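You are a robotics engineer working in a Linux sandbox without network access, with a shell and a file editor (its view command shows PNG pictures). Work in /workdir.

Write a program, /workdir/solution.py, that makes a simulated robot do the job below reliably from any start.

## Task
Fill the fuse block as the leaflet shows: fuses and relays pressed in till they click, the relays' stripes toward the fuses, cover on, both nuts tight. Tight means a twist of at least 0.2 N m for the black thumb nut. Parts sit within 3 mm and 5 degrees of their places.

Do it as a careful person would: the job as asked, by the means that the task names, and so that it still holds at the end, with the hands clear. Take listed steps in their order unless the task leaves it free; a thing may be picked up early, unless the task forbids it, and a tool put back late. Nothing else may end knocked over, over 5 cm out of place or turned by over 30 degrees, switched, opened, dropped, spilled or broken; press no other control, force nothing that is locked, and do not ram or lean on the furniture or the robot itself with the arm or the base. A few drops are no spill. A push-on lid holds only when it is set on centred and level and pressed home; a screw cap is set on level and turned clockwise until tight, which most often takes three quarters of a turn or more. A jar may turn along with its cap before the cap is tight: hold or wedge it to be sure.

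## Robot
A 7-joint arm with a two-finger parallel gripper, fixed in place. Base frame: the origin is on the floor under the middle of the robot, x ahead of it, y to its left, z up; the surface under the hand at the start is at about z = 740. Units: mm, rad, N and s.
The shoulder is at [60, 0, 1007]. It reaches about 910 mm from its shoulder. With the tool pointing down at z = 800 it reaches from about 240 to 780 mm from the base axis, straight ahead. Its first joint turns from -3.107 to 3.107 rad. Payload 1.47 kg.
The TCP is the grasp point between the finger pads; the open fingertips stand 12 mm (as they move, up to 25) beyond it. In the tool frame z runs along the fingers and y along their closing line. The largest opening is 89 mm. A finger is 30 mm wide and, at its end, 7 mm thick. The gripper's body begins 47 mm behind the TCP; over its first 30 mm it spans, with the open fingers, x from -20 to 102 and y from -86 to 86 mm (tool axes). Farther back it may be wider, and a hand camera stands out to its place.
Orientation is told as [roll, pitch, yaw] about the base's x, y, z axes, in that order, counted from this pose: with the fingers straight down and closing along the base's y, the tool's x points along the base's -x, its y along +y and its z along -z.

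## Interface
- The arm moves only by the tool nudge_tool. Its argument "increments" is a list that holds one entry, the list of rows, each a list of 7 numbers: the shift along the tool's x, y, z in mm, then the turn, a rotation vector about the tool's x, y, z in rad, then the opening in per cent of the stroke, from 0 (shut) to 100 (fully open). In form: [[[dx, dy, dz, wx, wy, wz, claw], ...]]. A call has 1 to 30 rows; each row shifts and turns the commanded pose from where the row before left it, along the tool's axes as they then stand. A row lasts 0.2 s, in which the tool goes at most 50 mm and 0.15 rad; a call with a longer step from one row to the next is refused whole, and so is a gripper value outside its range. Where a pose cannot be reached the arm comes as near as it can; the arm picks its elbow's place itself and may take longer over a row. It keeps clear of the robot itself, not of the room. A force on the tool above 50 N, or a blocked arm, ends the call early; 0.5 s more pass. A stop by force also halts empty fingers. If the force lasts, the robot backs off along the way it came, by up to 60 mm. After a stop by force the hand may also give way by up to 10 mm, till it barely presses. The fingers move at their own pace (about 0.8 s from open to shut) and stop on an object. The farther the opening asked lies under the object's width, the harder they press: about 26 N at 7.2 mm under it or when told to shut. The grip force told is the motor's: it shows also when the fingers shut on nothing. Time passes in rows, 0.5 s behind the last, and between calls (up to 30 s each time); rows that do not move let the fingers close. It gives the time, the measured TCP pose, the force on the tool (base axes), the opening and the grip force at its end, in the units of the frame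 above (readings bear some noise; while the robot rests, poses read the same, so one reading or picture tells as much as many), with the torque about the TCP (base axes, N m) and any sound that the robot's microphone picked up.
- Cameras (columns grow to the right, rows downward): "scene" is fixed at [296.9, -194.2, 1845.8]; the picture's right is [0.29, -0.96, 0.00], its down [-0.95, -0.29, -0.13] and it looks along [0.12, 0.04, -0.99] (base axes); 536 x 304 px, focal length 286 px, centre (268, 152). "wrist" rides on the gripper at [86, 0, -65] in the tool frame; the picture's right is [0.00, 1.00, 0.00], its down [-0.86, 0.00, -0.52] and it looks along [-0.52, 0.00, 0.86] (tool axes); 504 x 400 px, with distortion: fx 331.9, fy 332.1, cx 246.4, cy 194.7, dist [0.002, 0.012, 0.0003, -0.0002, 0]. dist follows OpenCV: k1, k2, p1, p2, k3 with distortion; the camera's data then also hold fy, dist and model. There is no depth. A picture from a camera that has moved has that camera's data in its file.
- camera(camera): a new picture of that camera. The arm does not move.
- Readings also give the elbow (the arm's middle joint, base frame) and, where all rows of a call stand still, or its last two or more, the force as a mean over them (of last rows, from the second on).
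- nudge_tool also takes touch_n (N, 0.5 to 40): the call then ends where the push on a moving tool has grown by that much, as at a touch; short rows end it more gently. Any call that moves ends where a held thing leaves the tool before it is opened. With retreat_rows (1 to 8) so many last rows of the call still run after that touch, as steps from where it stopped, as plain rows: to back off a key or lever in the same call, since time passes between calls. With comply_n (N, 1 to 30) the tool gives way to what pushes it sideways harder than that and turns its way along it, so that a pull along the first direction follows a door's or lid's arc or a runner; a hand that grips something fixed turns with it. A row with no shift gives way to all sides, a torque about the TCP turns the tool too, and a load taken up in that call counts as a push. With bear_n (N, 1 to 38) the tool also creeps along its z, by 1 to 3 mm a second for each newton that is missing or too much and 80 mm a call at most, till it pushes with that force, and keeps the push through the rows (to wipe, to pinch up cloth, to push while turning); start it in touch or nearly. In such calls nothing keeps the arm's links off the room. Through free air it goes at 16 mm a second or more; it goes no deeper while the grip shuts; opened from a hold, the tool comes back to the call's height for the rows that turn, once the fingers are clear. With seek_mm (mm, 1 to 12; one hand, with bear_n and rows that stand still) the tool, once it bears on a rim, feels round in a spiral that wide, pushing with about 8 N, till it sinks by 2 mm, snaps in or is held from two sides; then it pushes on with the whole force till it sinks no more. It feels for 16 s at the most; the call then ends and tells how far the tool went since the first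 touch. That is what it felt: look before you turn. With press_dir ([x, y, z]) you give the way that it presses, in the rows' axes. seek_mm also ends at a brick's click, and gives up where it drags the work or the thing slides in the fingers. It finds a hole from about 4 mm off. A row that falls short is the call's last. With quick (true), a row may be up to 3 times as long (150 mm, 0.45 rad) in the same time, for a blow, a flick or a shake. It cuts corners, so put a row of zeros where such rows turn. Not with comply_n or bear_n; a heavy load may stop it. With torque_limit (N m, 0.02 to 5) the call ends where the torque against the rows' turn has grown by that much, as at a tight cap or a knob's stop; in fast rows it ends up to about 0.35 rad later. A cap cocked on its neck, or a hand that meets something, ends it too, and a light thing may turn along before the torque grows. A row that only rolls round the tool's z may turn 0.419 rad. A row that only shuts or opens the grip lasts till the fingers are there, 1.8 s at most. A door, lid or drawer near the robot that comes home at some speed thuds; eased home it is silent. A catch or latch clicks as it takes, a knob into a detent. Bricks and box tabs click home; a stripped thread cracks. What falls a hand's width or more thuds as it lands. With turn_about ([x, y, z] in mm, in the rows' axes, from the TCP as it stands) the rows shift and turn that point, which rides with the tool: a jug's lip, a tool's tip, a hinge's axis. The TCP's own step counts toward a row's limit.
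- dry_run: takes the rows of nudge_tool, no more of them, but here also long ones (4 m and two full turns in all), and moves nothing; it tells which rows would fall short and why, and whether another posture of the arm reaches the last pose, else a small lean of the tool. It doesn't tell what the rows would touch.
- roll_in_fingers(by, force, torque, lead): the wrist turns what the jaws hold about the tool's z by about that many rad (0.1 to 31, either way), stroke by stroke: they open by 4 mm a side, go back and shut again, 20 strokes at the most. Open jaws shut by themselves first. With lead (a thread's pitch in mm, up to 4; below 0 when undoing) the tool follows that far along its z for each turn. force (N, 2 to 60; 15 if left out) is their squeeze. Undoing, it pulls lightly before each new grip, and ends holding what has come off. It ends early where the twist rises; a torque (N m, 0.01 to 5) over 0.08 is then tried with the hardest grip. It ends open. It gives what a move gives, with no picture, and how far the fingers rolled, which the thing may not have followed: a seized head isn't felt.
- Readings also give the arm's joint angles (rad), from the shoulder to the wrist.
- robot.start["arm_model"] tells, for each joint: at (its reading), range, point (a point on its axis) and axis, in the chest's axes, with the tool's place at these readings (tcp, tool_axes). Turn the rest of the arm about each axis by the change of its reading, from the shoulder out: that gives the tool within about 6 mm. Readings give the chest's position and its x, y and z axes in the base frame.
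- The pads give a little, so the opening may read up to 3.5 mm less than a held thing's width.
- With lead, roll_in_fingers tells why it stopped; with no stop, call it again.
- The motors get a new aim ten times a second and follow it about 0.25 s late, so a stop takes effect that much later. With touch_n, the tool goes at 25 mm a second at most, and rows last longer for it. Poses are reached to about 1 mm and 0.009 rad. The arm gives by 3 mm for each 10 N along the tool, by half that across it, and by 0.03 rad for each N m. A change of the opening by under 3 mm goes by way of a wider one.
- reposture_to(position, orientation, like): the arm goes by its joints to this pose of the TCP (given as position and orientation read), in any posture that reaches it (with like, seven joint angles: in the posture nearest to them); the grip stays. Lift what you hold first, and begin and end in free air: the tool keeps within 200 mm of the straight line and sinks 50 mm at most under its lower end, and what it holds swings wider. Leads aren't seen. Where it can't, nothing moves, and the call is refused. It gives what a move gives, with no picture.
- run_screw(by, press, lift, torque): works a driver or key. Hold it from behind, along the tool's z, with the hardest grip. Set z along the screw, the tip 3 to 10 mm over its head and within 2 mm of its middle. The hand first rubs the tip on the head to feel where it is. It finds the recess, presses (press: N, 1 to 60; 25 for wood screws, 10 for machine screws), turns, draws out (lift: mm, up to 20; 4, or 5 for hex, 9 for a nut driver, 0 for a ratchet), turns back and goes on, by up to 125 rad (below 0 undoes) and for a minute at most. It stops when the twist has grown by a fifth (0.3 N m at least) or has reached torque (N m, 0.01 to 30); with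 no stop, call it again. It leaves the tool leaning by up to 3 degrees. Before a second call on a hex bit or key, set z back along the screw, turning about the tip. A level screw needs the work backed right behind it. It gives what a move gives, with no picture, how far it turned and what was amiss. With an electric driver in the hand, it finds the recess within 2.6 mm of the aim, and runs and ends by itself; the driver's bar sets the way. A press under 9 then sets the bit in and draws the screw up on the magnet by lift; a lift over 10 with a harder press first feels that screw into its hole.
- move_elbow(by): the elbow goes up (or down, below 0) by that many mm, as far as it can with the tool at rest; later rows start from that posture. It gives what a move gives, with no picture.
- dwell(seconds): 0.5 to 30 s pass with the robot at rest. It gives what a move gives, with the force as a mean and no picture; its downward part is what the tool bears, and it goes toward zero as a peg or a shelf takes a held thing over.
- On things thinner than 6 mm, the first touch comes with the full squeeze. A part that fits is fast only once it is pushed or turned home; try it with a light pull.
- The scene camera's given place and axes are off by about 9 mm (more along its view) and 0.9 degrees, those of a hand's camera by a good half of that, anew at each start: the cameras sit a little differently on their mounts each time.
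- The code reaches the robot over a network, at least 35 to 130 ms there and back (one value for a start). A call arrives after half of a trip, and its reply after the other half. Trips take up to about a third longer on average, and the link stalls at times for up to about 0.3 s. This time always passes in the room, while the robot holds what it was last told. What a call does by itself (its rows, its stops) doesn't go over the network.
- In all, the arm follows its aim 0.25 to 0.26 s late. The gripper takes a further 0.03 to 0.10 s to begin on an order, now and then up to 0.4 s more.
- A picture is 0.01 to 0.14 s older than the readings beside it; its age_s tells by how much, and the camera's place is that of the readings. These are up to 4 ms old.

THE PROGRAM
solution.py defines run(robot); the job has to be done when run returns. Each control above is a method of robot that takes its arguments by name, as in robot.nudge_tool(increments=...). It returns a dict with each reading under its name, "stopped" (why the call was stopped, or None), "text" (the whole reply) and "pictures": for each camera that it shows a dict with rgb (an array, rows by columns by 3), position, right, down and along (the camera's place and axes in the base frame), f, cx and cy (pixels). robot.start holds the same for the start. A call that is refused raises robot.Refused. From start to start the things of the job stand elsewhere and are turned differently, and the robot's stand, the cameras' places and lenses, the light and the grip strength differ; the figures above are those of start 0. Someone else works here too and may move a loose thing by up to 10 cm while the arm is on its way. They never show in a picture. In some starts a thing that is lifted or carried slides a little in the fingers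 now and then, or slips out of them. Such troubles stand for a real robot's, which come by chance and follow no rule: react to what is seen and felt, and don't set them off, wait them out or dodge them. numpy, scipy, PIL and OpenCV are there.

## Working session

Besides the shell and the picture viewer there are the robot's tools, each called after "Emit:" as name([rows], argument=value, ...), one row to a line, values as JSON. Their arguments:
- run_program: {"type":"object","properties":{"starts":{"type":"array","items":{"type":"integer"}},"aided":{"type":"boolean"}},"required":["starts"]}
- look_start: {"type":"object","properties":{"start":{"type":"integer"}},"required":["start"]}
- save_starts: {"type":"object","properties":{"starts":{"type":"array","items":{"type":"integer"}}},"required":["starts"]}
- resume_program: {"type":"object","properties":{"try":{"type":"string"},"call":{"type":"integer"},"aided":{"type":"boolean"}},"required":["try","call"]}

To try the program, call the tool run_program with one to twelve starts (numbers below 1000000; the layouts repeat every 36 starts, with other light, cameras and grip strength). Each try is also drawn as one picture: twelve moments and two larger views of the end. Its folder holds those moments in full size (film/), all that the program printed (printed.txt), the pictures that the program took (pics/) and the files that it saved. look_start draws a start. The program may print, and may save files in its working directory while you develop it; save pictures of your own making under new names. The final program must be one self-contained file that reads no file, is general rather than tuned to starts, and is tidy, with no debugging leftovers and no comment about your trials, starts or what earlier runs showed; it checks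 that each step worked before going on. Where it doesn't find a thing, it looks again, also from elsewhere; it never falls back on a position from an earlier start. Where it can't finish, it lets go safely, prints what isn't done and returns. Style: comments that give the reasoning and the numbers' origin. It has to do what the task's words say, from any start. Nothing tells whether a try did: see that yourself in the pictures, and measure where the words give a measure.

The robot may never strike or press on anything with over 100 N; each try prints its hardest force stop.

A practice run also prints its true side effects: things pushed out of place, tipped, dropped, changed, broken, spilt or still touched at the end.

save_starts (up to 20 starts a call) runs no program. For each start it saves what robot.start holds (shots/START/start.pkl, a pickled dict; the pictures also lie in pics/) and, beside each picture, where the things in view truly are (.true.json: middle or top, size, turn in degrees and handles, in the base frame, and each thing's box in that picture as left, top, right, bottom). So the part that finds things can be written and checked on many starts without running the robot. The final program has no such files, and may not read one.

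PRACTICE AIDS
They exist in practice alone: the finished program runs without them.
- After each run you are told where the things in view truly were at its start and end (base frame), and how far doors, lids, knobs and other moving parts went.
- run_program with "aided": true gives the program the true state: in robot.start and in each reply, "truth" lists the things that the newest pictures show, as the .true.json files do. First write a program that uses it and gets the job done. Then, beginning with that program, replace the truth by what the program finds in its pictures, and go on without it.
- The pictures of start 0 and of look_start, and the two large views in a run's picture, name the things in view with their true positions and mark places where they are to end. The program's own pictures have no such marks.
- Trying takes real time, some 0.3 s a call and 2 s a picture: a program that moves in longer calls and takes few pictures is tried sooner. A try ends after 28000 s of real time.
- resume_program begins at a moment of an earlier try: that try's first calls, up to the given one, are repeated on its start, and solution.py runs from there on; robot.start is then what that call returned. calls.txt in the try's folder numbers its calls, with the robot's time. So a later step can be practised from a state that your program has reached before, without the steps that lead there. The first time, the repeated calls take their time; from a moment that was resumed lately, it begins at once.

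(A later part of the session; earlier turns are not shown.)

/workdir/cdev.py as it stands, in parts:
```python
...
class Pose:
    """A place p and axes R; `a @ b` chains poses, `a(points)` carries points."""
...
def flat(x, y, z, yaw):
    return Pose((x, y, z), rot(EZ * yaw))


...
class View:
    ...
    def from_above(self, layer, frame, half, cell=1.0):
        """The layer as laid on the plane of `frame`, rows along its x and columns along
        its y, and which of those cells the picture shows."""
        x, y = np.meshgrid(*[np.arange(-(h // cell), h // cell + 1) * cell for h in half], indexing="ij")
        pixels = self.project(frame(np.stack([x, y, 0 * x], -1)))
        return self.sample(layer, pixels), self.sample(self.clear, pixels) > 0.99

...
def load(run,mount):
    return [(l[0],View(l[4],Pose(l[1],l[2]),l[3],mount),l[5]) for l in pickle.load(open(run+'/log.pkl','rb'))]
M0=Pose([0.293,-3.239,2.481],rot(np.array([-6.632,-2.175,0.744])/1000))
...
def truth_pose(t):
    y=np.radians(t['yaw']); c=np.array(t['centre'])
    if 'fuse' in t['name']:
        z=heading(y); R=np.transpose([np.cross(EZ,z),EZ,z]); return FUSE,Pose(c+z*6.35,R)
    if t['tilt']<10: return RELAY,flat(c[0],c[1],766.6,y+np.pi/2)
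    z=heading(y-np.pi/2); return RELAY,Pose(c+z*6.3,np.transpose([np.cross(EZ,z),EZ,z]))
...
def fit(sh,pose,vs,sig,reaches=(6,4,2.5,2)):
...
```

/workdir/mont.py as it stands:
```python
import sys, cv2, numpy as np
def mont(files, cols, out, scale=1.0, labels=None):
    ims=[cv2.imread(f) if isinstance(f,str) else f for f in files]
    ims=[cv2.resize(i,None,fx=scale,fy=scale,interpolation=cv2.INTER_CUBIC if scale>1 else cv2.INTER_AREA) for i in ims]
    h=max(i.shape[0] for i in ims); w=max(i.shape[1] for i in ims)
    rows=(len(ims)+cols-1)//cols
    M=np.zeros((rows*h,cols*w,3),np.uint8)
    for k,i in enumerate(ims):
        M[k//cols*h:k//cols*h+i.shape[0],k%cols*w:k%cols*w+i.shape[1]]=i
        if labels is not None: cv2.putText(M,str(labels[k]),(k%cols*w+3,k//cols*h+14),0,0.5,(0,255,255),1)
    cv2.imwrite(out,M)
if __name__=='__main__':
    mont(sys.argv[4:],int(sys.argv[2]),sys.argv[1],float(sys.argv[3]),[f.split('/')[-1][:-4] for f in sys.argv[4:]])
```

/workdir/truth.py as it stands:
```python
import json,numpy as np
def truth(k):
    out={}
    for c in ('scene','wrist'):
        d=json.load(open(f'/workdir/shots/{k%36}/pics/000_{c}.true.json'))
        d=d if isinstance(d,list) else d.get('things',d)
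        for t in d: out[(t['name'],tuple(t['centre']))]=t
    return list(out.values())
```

View /workdir/tmp/m.png

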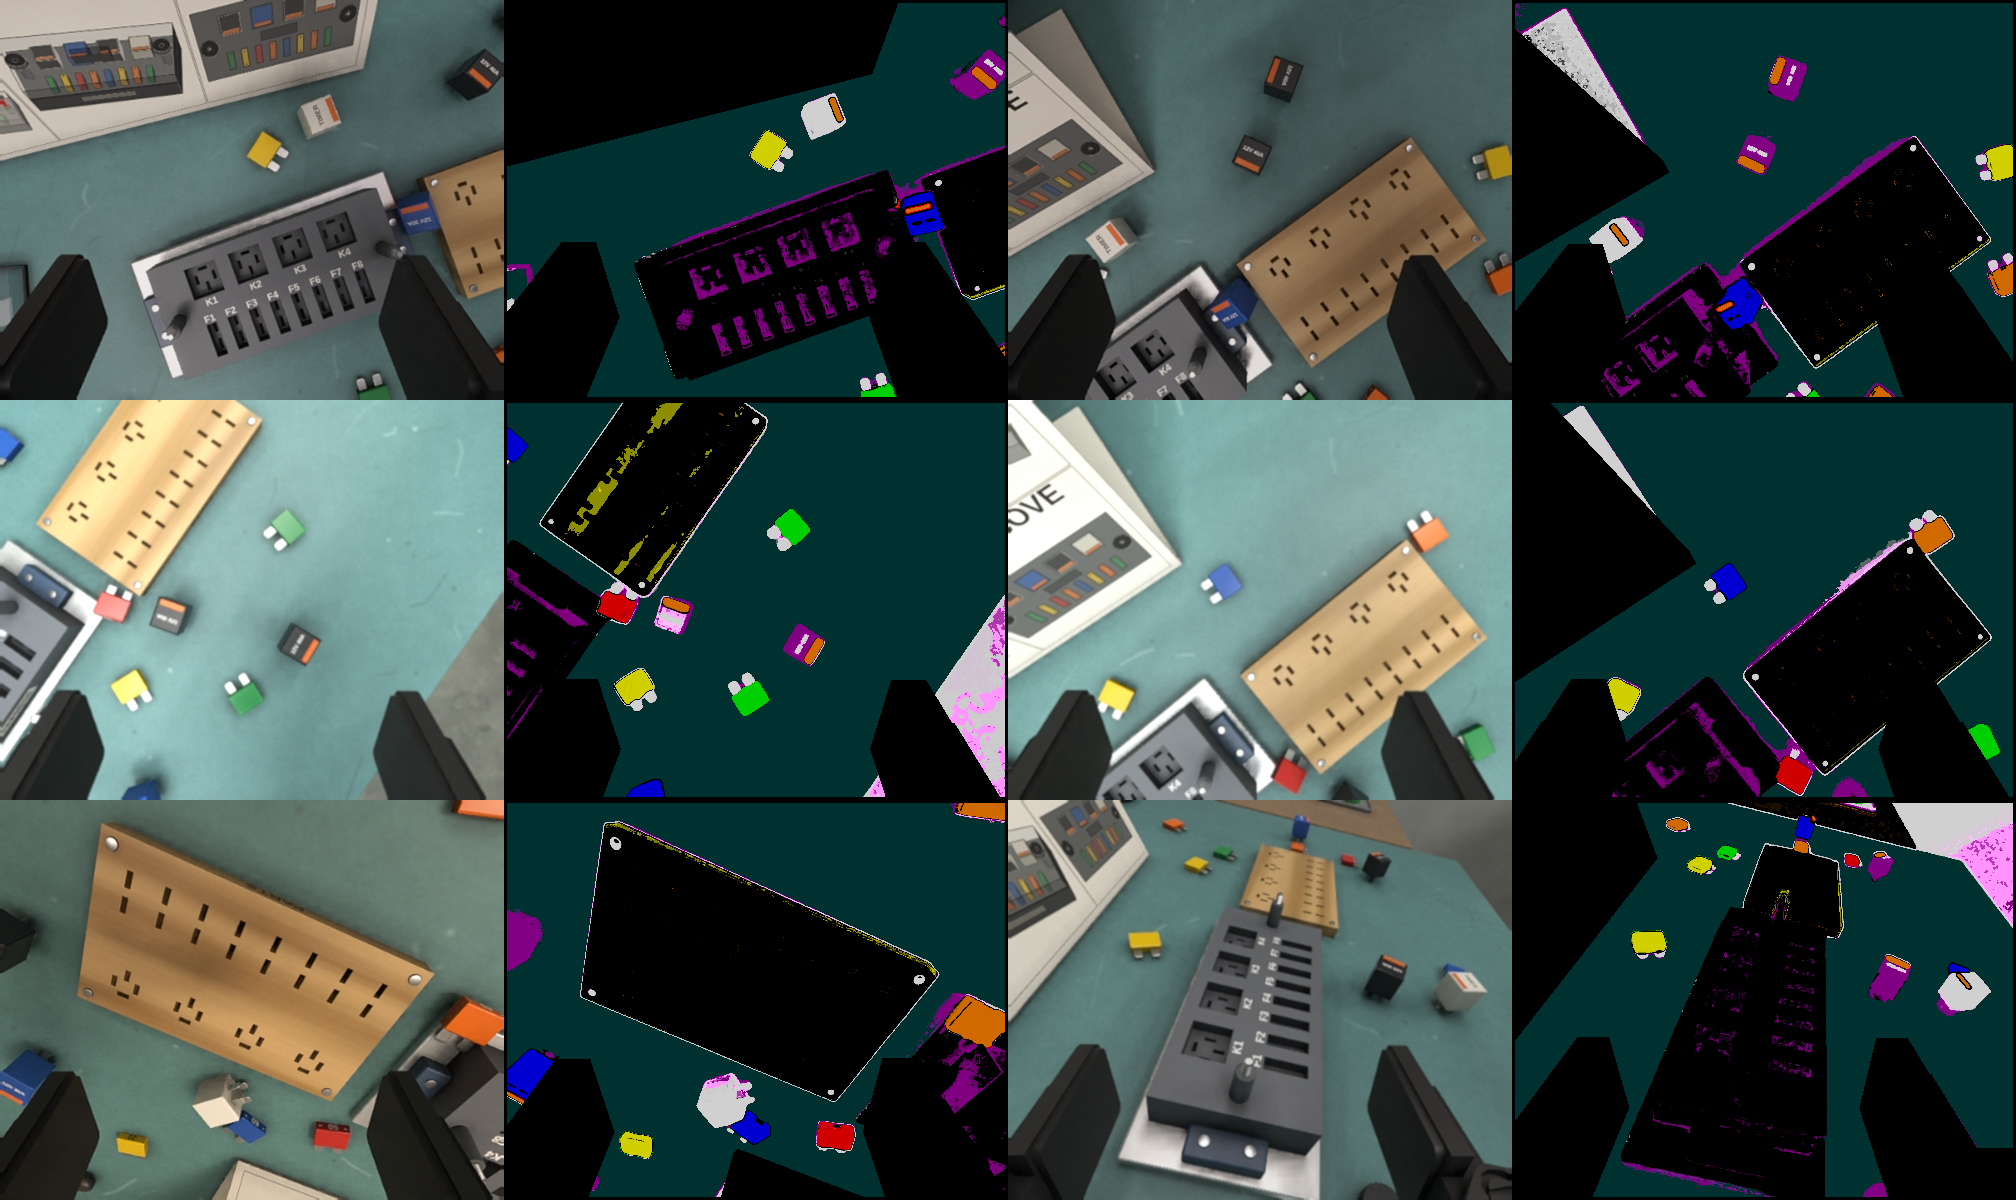

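```bash
cd /workdir && python - <<'EOF'
from cdev import *
from mont import mont
L=load('runs/008_start0',M0); print([(i,l[0]) for i,l in enumerate(L)])
L2=load('runs/013_start0',M0); print([(i,l[0]) for i,l in enumerate(L2)])
from truth import truth
print([t for t in truth(0) if 'cover' in t['name'] or 'nut' in t['name']])
mont([l[1].rgb[...,::-1].copy() for l in L if 'cover' in l[0] or 'nut' in l[0]]+[l[1].rgb[...,::-1].copy() for l in L2][:8],4,'tmp/m.png',.9)
EOF
```

```text
[(0, {'name': 'black relay', 'centre': [367.0, -161.0, 760.0], 'size': [28.0, 28.0, 41.0], 'yaw': -112.0, 'tilt': 0, 'foot_top_z': [740.0, 781.0]}), (1, {'name': 'black relay', 'centre': [367.0, -161.0, 760.0], 'size': [28.0, 28.0, 41.0], 'yaw': -112.0, 'tilt': 0, 'foot_top_z': [740.0, 781.0]}), (2, {'name': 'black relay', 'centre': [367.0, -161.0, 760.0], 'size': [28.0, 28.0, 41.0], 'yaw': -112.0, 'tilt': 0, 'foot_top_z': [740.0, 781.0]}), (3, {'name': 'black relay', 'centre': [367.0, -161.0, 760.0], 'size': [28.0, 28.0, 41.0], 'yaw': -112.0, 'tilt': 0, 'foot_top_z': [740.0, 781.0]}), (4, {'name': 'white relay', 'centre': [374.0, -296.0, 760.0], 'size': [28.0, 28.0, 41.0], 'yaw': 109.0, 'tilt': 0, 'foot_top_z': [740.0, 781.0]}), (5, {'name': 'white relay', 'centre': [374.0, -296.0, 760.0], 'size': [28.0, 28.0, 41.0], 'yaw': 109.0, 'tilt': 0, 'foot_top_z': [740.0, 781.0]}), (6, {'name': 'white relay', 'centre': [374.0, -296.0, 760.0], 'size': [28.0, 28.0, 41.0], 'yaw': 109.0, 'tilt': 0, 'foot_top_z': [740.0, 781.0]}), (7, {'name': 'white relay', 'centre': [374.0, -296.0, 760.0], 'size': [28.0, 28.0, 41.0], 'yaw': 109.0, 'tilt': 0, 'foot_top_z': [740.0, 781.0]}), (8, {'name': 'black relay', 'centre': [421.0, -327.0, 754.0], 'size': [28.0, 28.0, 41.0], 'yaw': -92.0, 'tilt': 90, 'foot_top_z': [740.0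, 768.0]}), (9, {'name': 'black relay', 'centre': [421.0, -327.0, 754.0], 'size': [28.0, 28.0, 41.0], 'yaw': -92.0, 'tilt': 90, 'foot_top_z': [740.0, 768.0]}), (10, {'name': 'black relay', 'centre': [421.0, -327.0, 754.0], 'size': [28.0, 28.0, 41.0], 'yaw': -92.0, 'tilt': 90, 'foot_top_z': [740.0, 768.0]}), (11, {'name': 'black relay', 'centre': [421.0, -327.0, 754.0], 'size': [28.0, 28.0, 41.0], 'yaw': -92.0, 'tilt': 90, 'foot_top_z': [740.0, 768.0]}), (12, {'name': 'blue relay', 'centre': [440.0, -515.0, 754.0], 'size': [28.0, 28.0, 41.0], 'yaw': -49.0, 'tilt': 90, 'foot_top_z': [740.0, 768.0]}), (13, {'name': 'blue relay', 'centre': [440.0, -515.0, 754.0], 'size': [28.0, 28.0, 41.0], 'yaw': -49.0, 'tilt': 90, 'foot_top_z': [740.0, 768.0]}), (14, {'name': 'blue relay', 'centre': [440.0, -515.0, 754.0], 'size': [28.0, 28.0, 41.0], 'yaw': -49.0, 'tilt': 90, 'foot_top_z': [740.0, 768.0]}), (15, {'name': 'blue relay', 'centre': [440.0, -515.0, 754.0], 'size': [28.0, 28.0, 41.0], 'yaw': -49.0, 'tilt': 90, 'foot_top_z': [740.0, 768.0]}), (16, {'name': 'yellow blade fuse', 'centre': [350.0, -357.0, 744.0], 'size': [9.0, 29.0, 34.0], 'yaw': 171.0, 'tilt': 90, 'foot_top_z': [740.0, 749.0]}), (17, {'name': 'yellow blade fuse', 'centre': [350.0, -357.0, 744.0], 'size': [9.0, 29.0, 34.0], 'yaw': 171.0, 'tilt': 90, 'foot_top_z': [740.0, 749.0]}), (18, {'name': 'yellow blade fuse', 'centre': [350.0, -357.0, 744.0], 'size': [9.0, 29.0, 34.0], 'yaw': 171.0, 'tilt': 90, 'foot_top_z': [740.0, 749.0]}), (19, {'name': 'yellow blade fuse', 'centre': [350.0, -357.0, 744.0], 'size': [9.0, 29.0, 34.0], 'yaw': 171.0, 'tilt': 90, 'foot_top_z': [740.0, 749.0]}), (20, {'name': 'blue blade fuse', 'centre': [471.0, -268.0, 744.0], 'size': [9.0, 29.0, 34.0], 'yaw': 32.0, 'tilt': 90, 'foot_top_z': [740.0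, 749.0]}), (21, {'name': 'blue blade fuse', 'centre': [471.0, -268.0, 744.0], 'size': [9.0, 29.0, 34.0], 'yaw': 32.0, 'tilt': 90, 'foot_top_z': [740.0, 749.0]}), (22, {'name': 'blue blade fuse', 'centre': [471.0, -268.0, 744.0], 'size': [9.0, 29.0, 34.0], 'yaw': 32.0, 'tilt': 90, 'foot_top_z': [740.0, 749.0]}), (23, {'name': 'blue blade fuse', 'centre': [471.0, -268.0, 744.0], 'size': [9.0, 29.0, 34.0], 'yaw': 32.0, 'tilt': 90, 'foot_top_z': [740.0, 749.0]}), (24, {'name': 'black thumb nut', 'centre': [402.0, -81.0, 747.0], 'size': [26.0, 26.0, 15.0], 'yaw': -126.0, 'tilt': 0, 'foot_top_z': [740.0, 755.0]}), (25, {'name': 'black thumb nut', 'centre': [402.0, -81.0, 747.0], 'size': [26.0, 26.0, 15.0], 'yaw': -126.0, 'tilt': 0, 'foot_top_z': [740.0, 755.0]}), (26, {'name': 'black thumb nut', 'centre': [402.0, -81.0, 747.0], 'size': [26.0, 26.0, 15.0], 'yaw': -126.0, 'tilt': 0, 'foot_top_z': [740.0, 755.0]}), (27, {'name': 'black thumb nut', 'centre': [402.0, -81.0, 747.0], 'size': [26.0, 26.0, 15.0], 'yaw': -126.0, 'tilt': 0, 'foot_top_z': [740.0, 755.0]}), (28, 'cover'), (29, 'cover'), (30, 'cover'), (31, 'cover'), (32, 'cover'), (33, 'stud'), (34, 'stud'), (35, 'stud'), (36, 'stud'), (37, 'stud'), (38, 'stud')]
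[(0, 'look'), (1, 'look'), (2, 'look'), (3, 'look'), (4, 'held'), (5, 'near'), (6, 'look'), (7, 'look'), (8, 'nut'), (9, 'nut')]
[{'name': 'clear cover', 'centre': [622.0, 191.0, 763.0], 'size': [220.0, 104.0, 46.0], 'yaw': -58.0, 'tilt': 0, 'foot_top_z': [740.0, 786.0], 'box': [285, 141, 491, 288]}, {'name': 'black thumb nut', 'centre': [402.0, -81.0, 747.0], 'size': [26.0, 26.0, 15.0], 'yaw': -126.0, 'tilt': 0, 'foot_top_z': [740.0, 755.0], 'box': [119, 11, 150, 44]}, {'name': 'black thumb nut', 'centre': [397.0, 77.0, 747.0], 'size': [26.0, 26.0, 15.0], 'yaw': -104.0, 'tilt': 0, 'foot_top_z': [740.0, 755.0], 'box': [292, 4, 322, 37]}]
```

View /workdir/tmp/m.png

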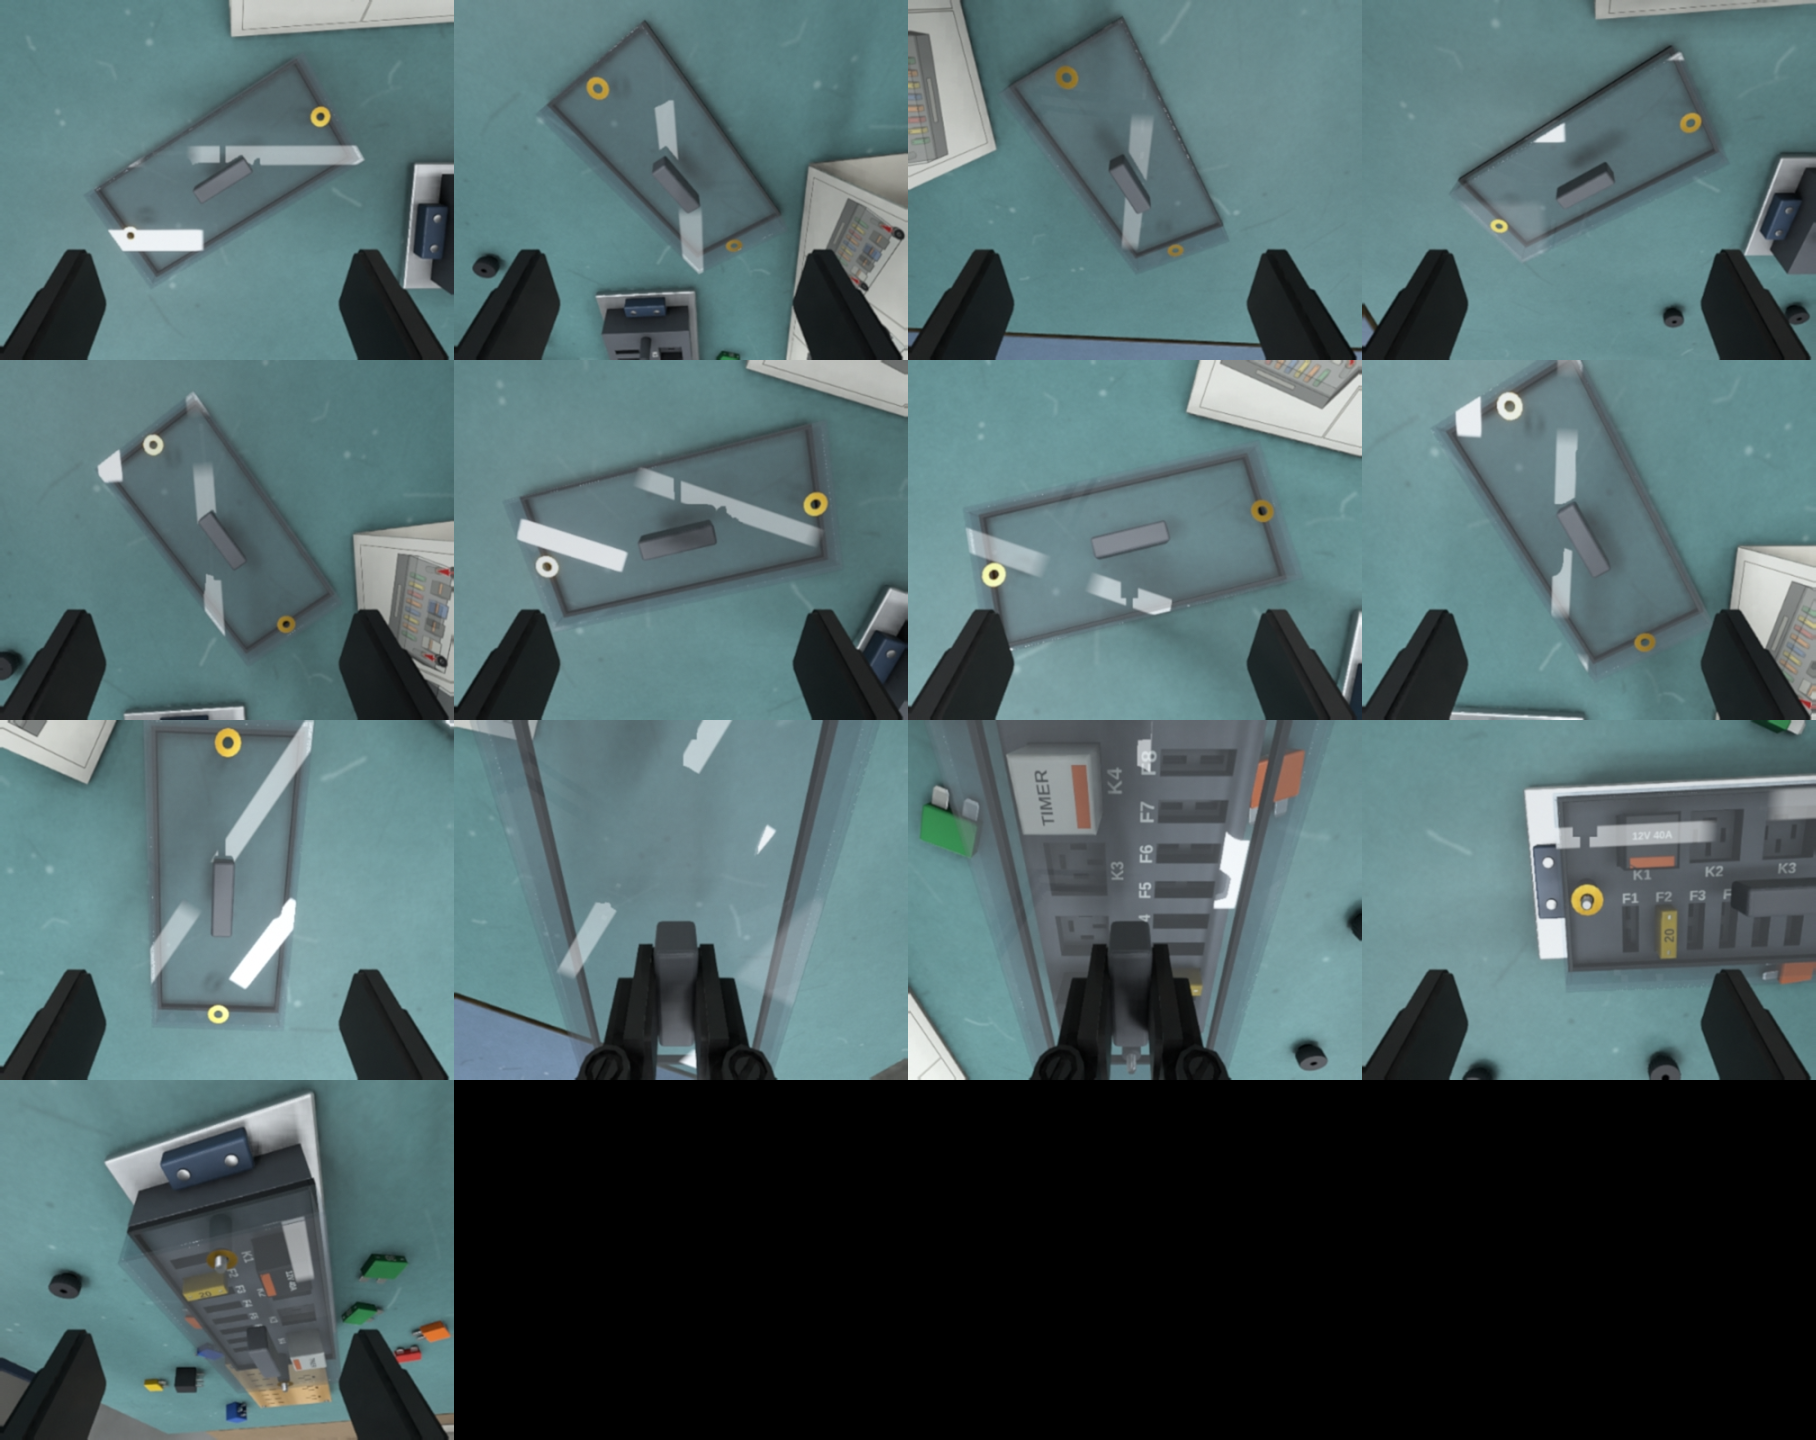

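```bash
cd /workdir && python - <<'EOF'
from cdev import *
from mont import mont
L=load('runs/008_start0',M0); L2=load('runs/013_start0',M0)
vs=[l[1] for l in L[28:33]]+[l[1] for l in L2[:4]]
def rect(vs,fr,half,cell=.2):
    acc=[]
    for x in vs:
        p,s=x.from_above(x.image,fr,half,cell); p[~s]=np.nan; acc.append(p)
    im=np.nan_to_num(np.nanmedian(acc,0)); im=np.clip(im*1.3,0,255).astype(np.uint8)[...,::-1].copy()
    h,w=np.array(im.shape[:2])//2
    for g in range(-40,41,5):
        cv2.line(im,(0,h+5*g),(6,h+5*g),(0,0,255),1); cv2.line(im,(w+5*g,2*h-6),(w+5*g,2*h),(0,0,255),1)
        if g%10==0: cv2.putText(im,str(g),(8,h+4+5*g),0,.35,(0,0,255)); cv2.putText(im,str(g),(w-8+5*g,2*h-9),0,.35,(0,0,255))
    return im
C=flat(622.7,191.9,740.9,np.radians(-58))
ims=[rect(vs,C@Pose((0,0,46)),(36,20)),rect(vs,C@Pose((96,0,29)),(36,20)),rect(vs,C@Pose((-96,0,29)),(36,20))]
for i in (0,4):
    sh,p=truth_pose(L[i][0]); v=[l[1] for l in L[i:i+4]]; p,x,e=fit(sh,p,v,[3]*6); print(p.p,e)
    ims.append(rect(v,p@Pose((0,0,14.2)),(36,20)))
ims.append(rect([l[1] for l in L[24:28]],flat(402.7,-80.1,755.9,0),(36,20)))
mont(ims,6,'tmp/m.png',1.5)
EOF
```

```text
[ 367.67 -160.13  766.85] 0.27591544793031736
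[ 374.37 -294.7   767.08] 0.3376177833980146
```

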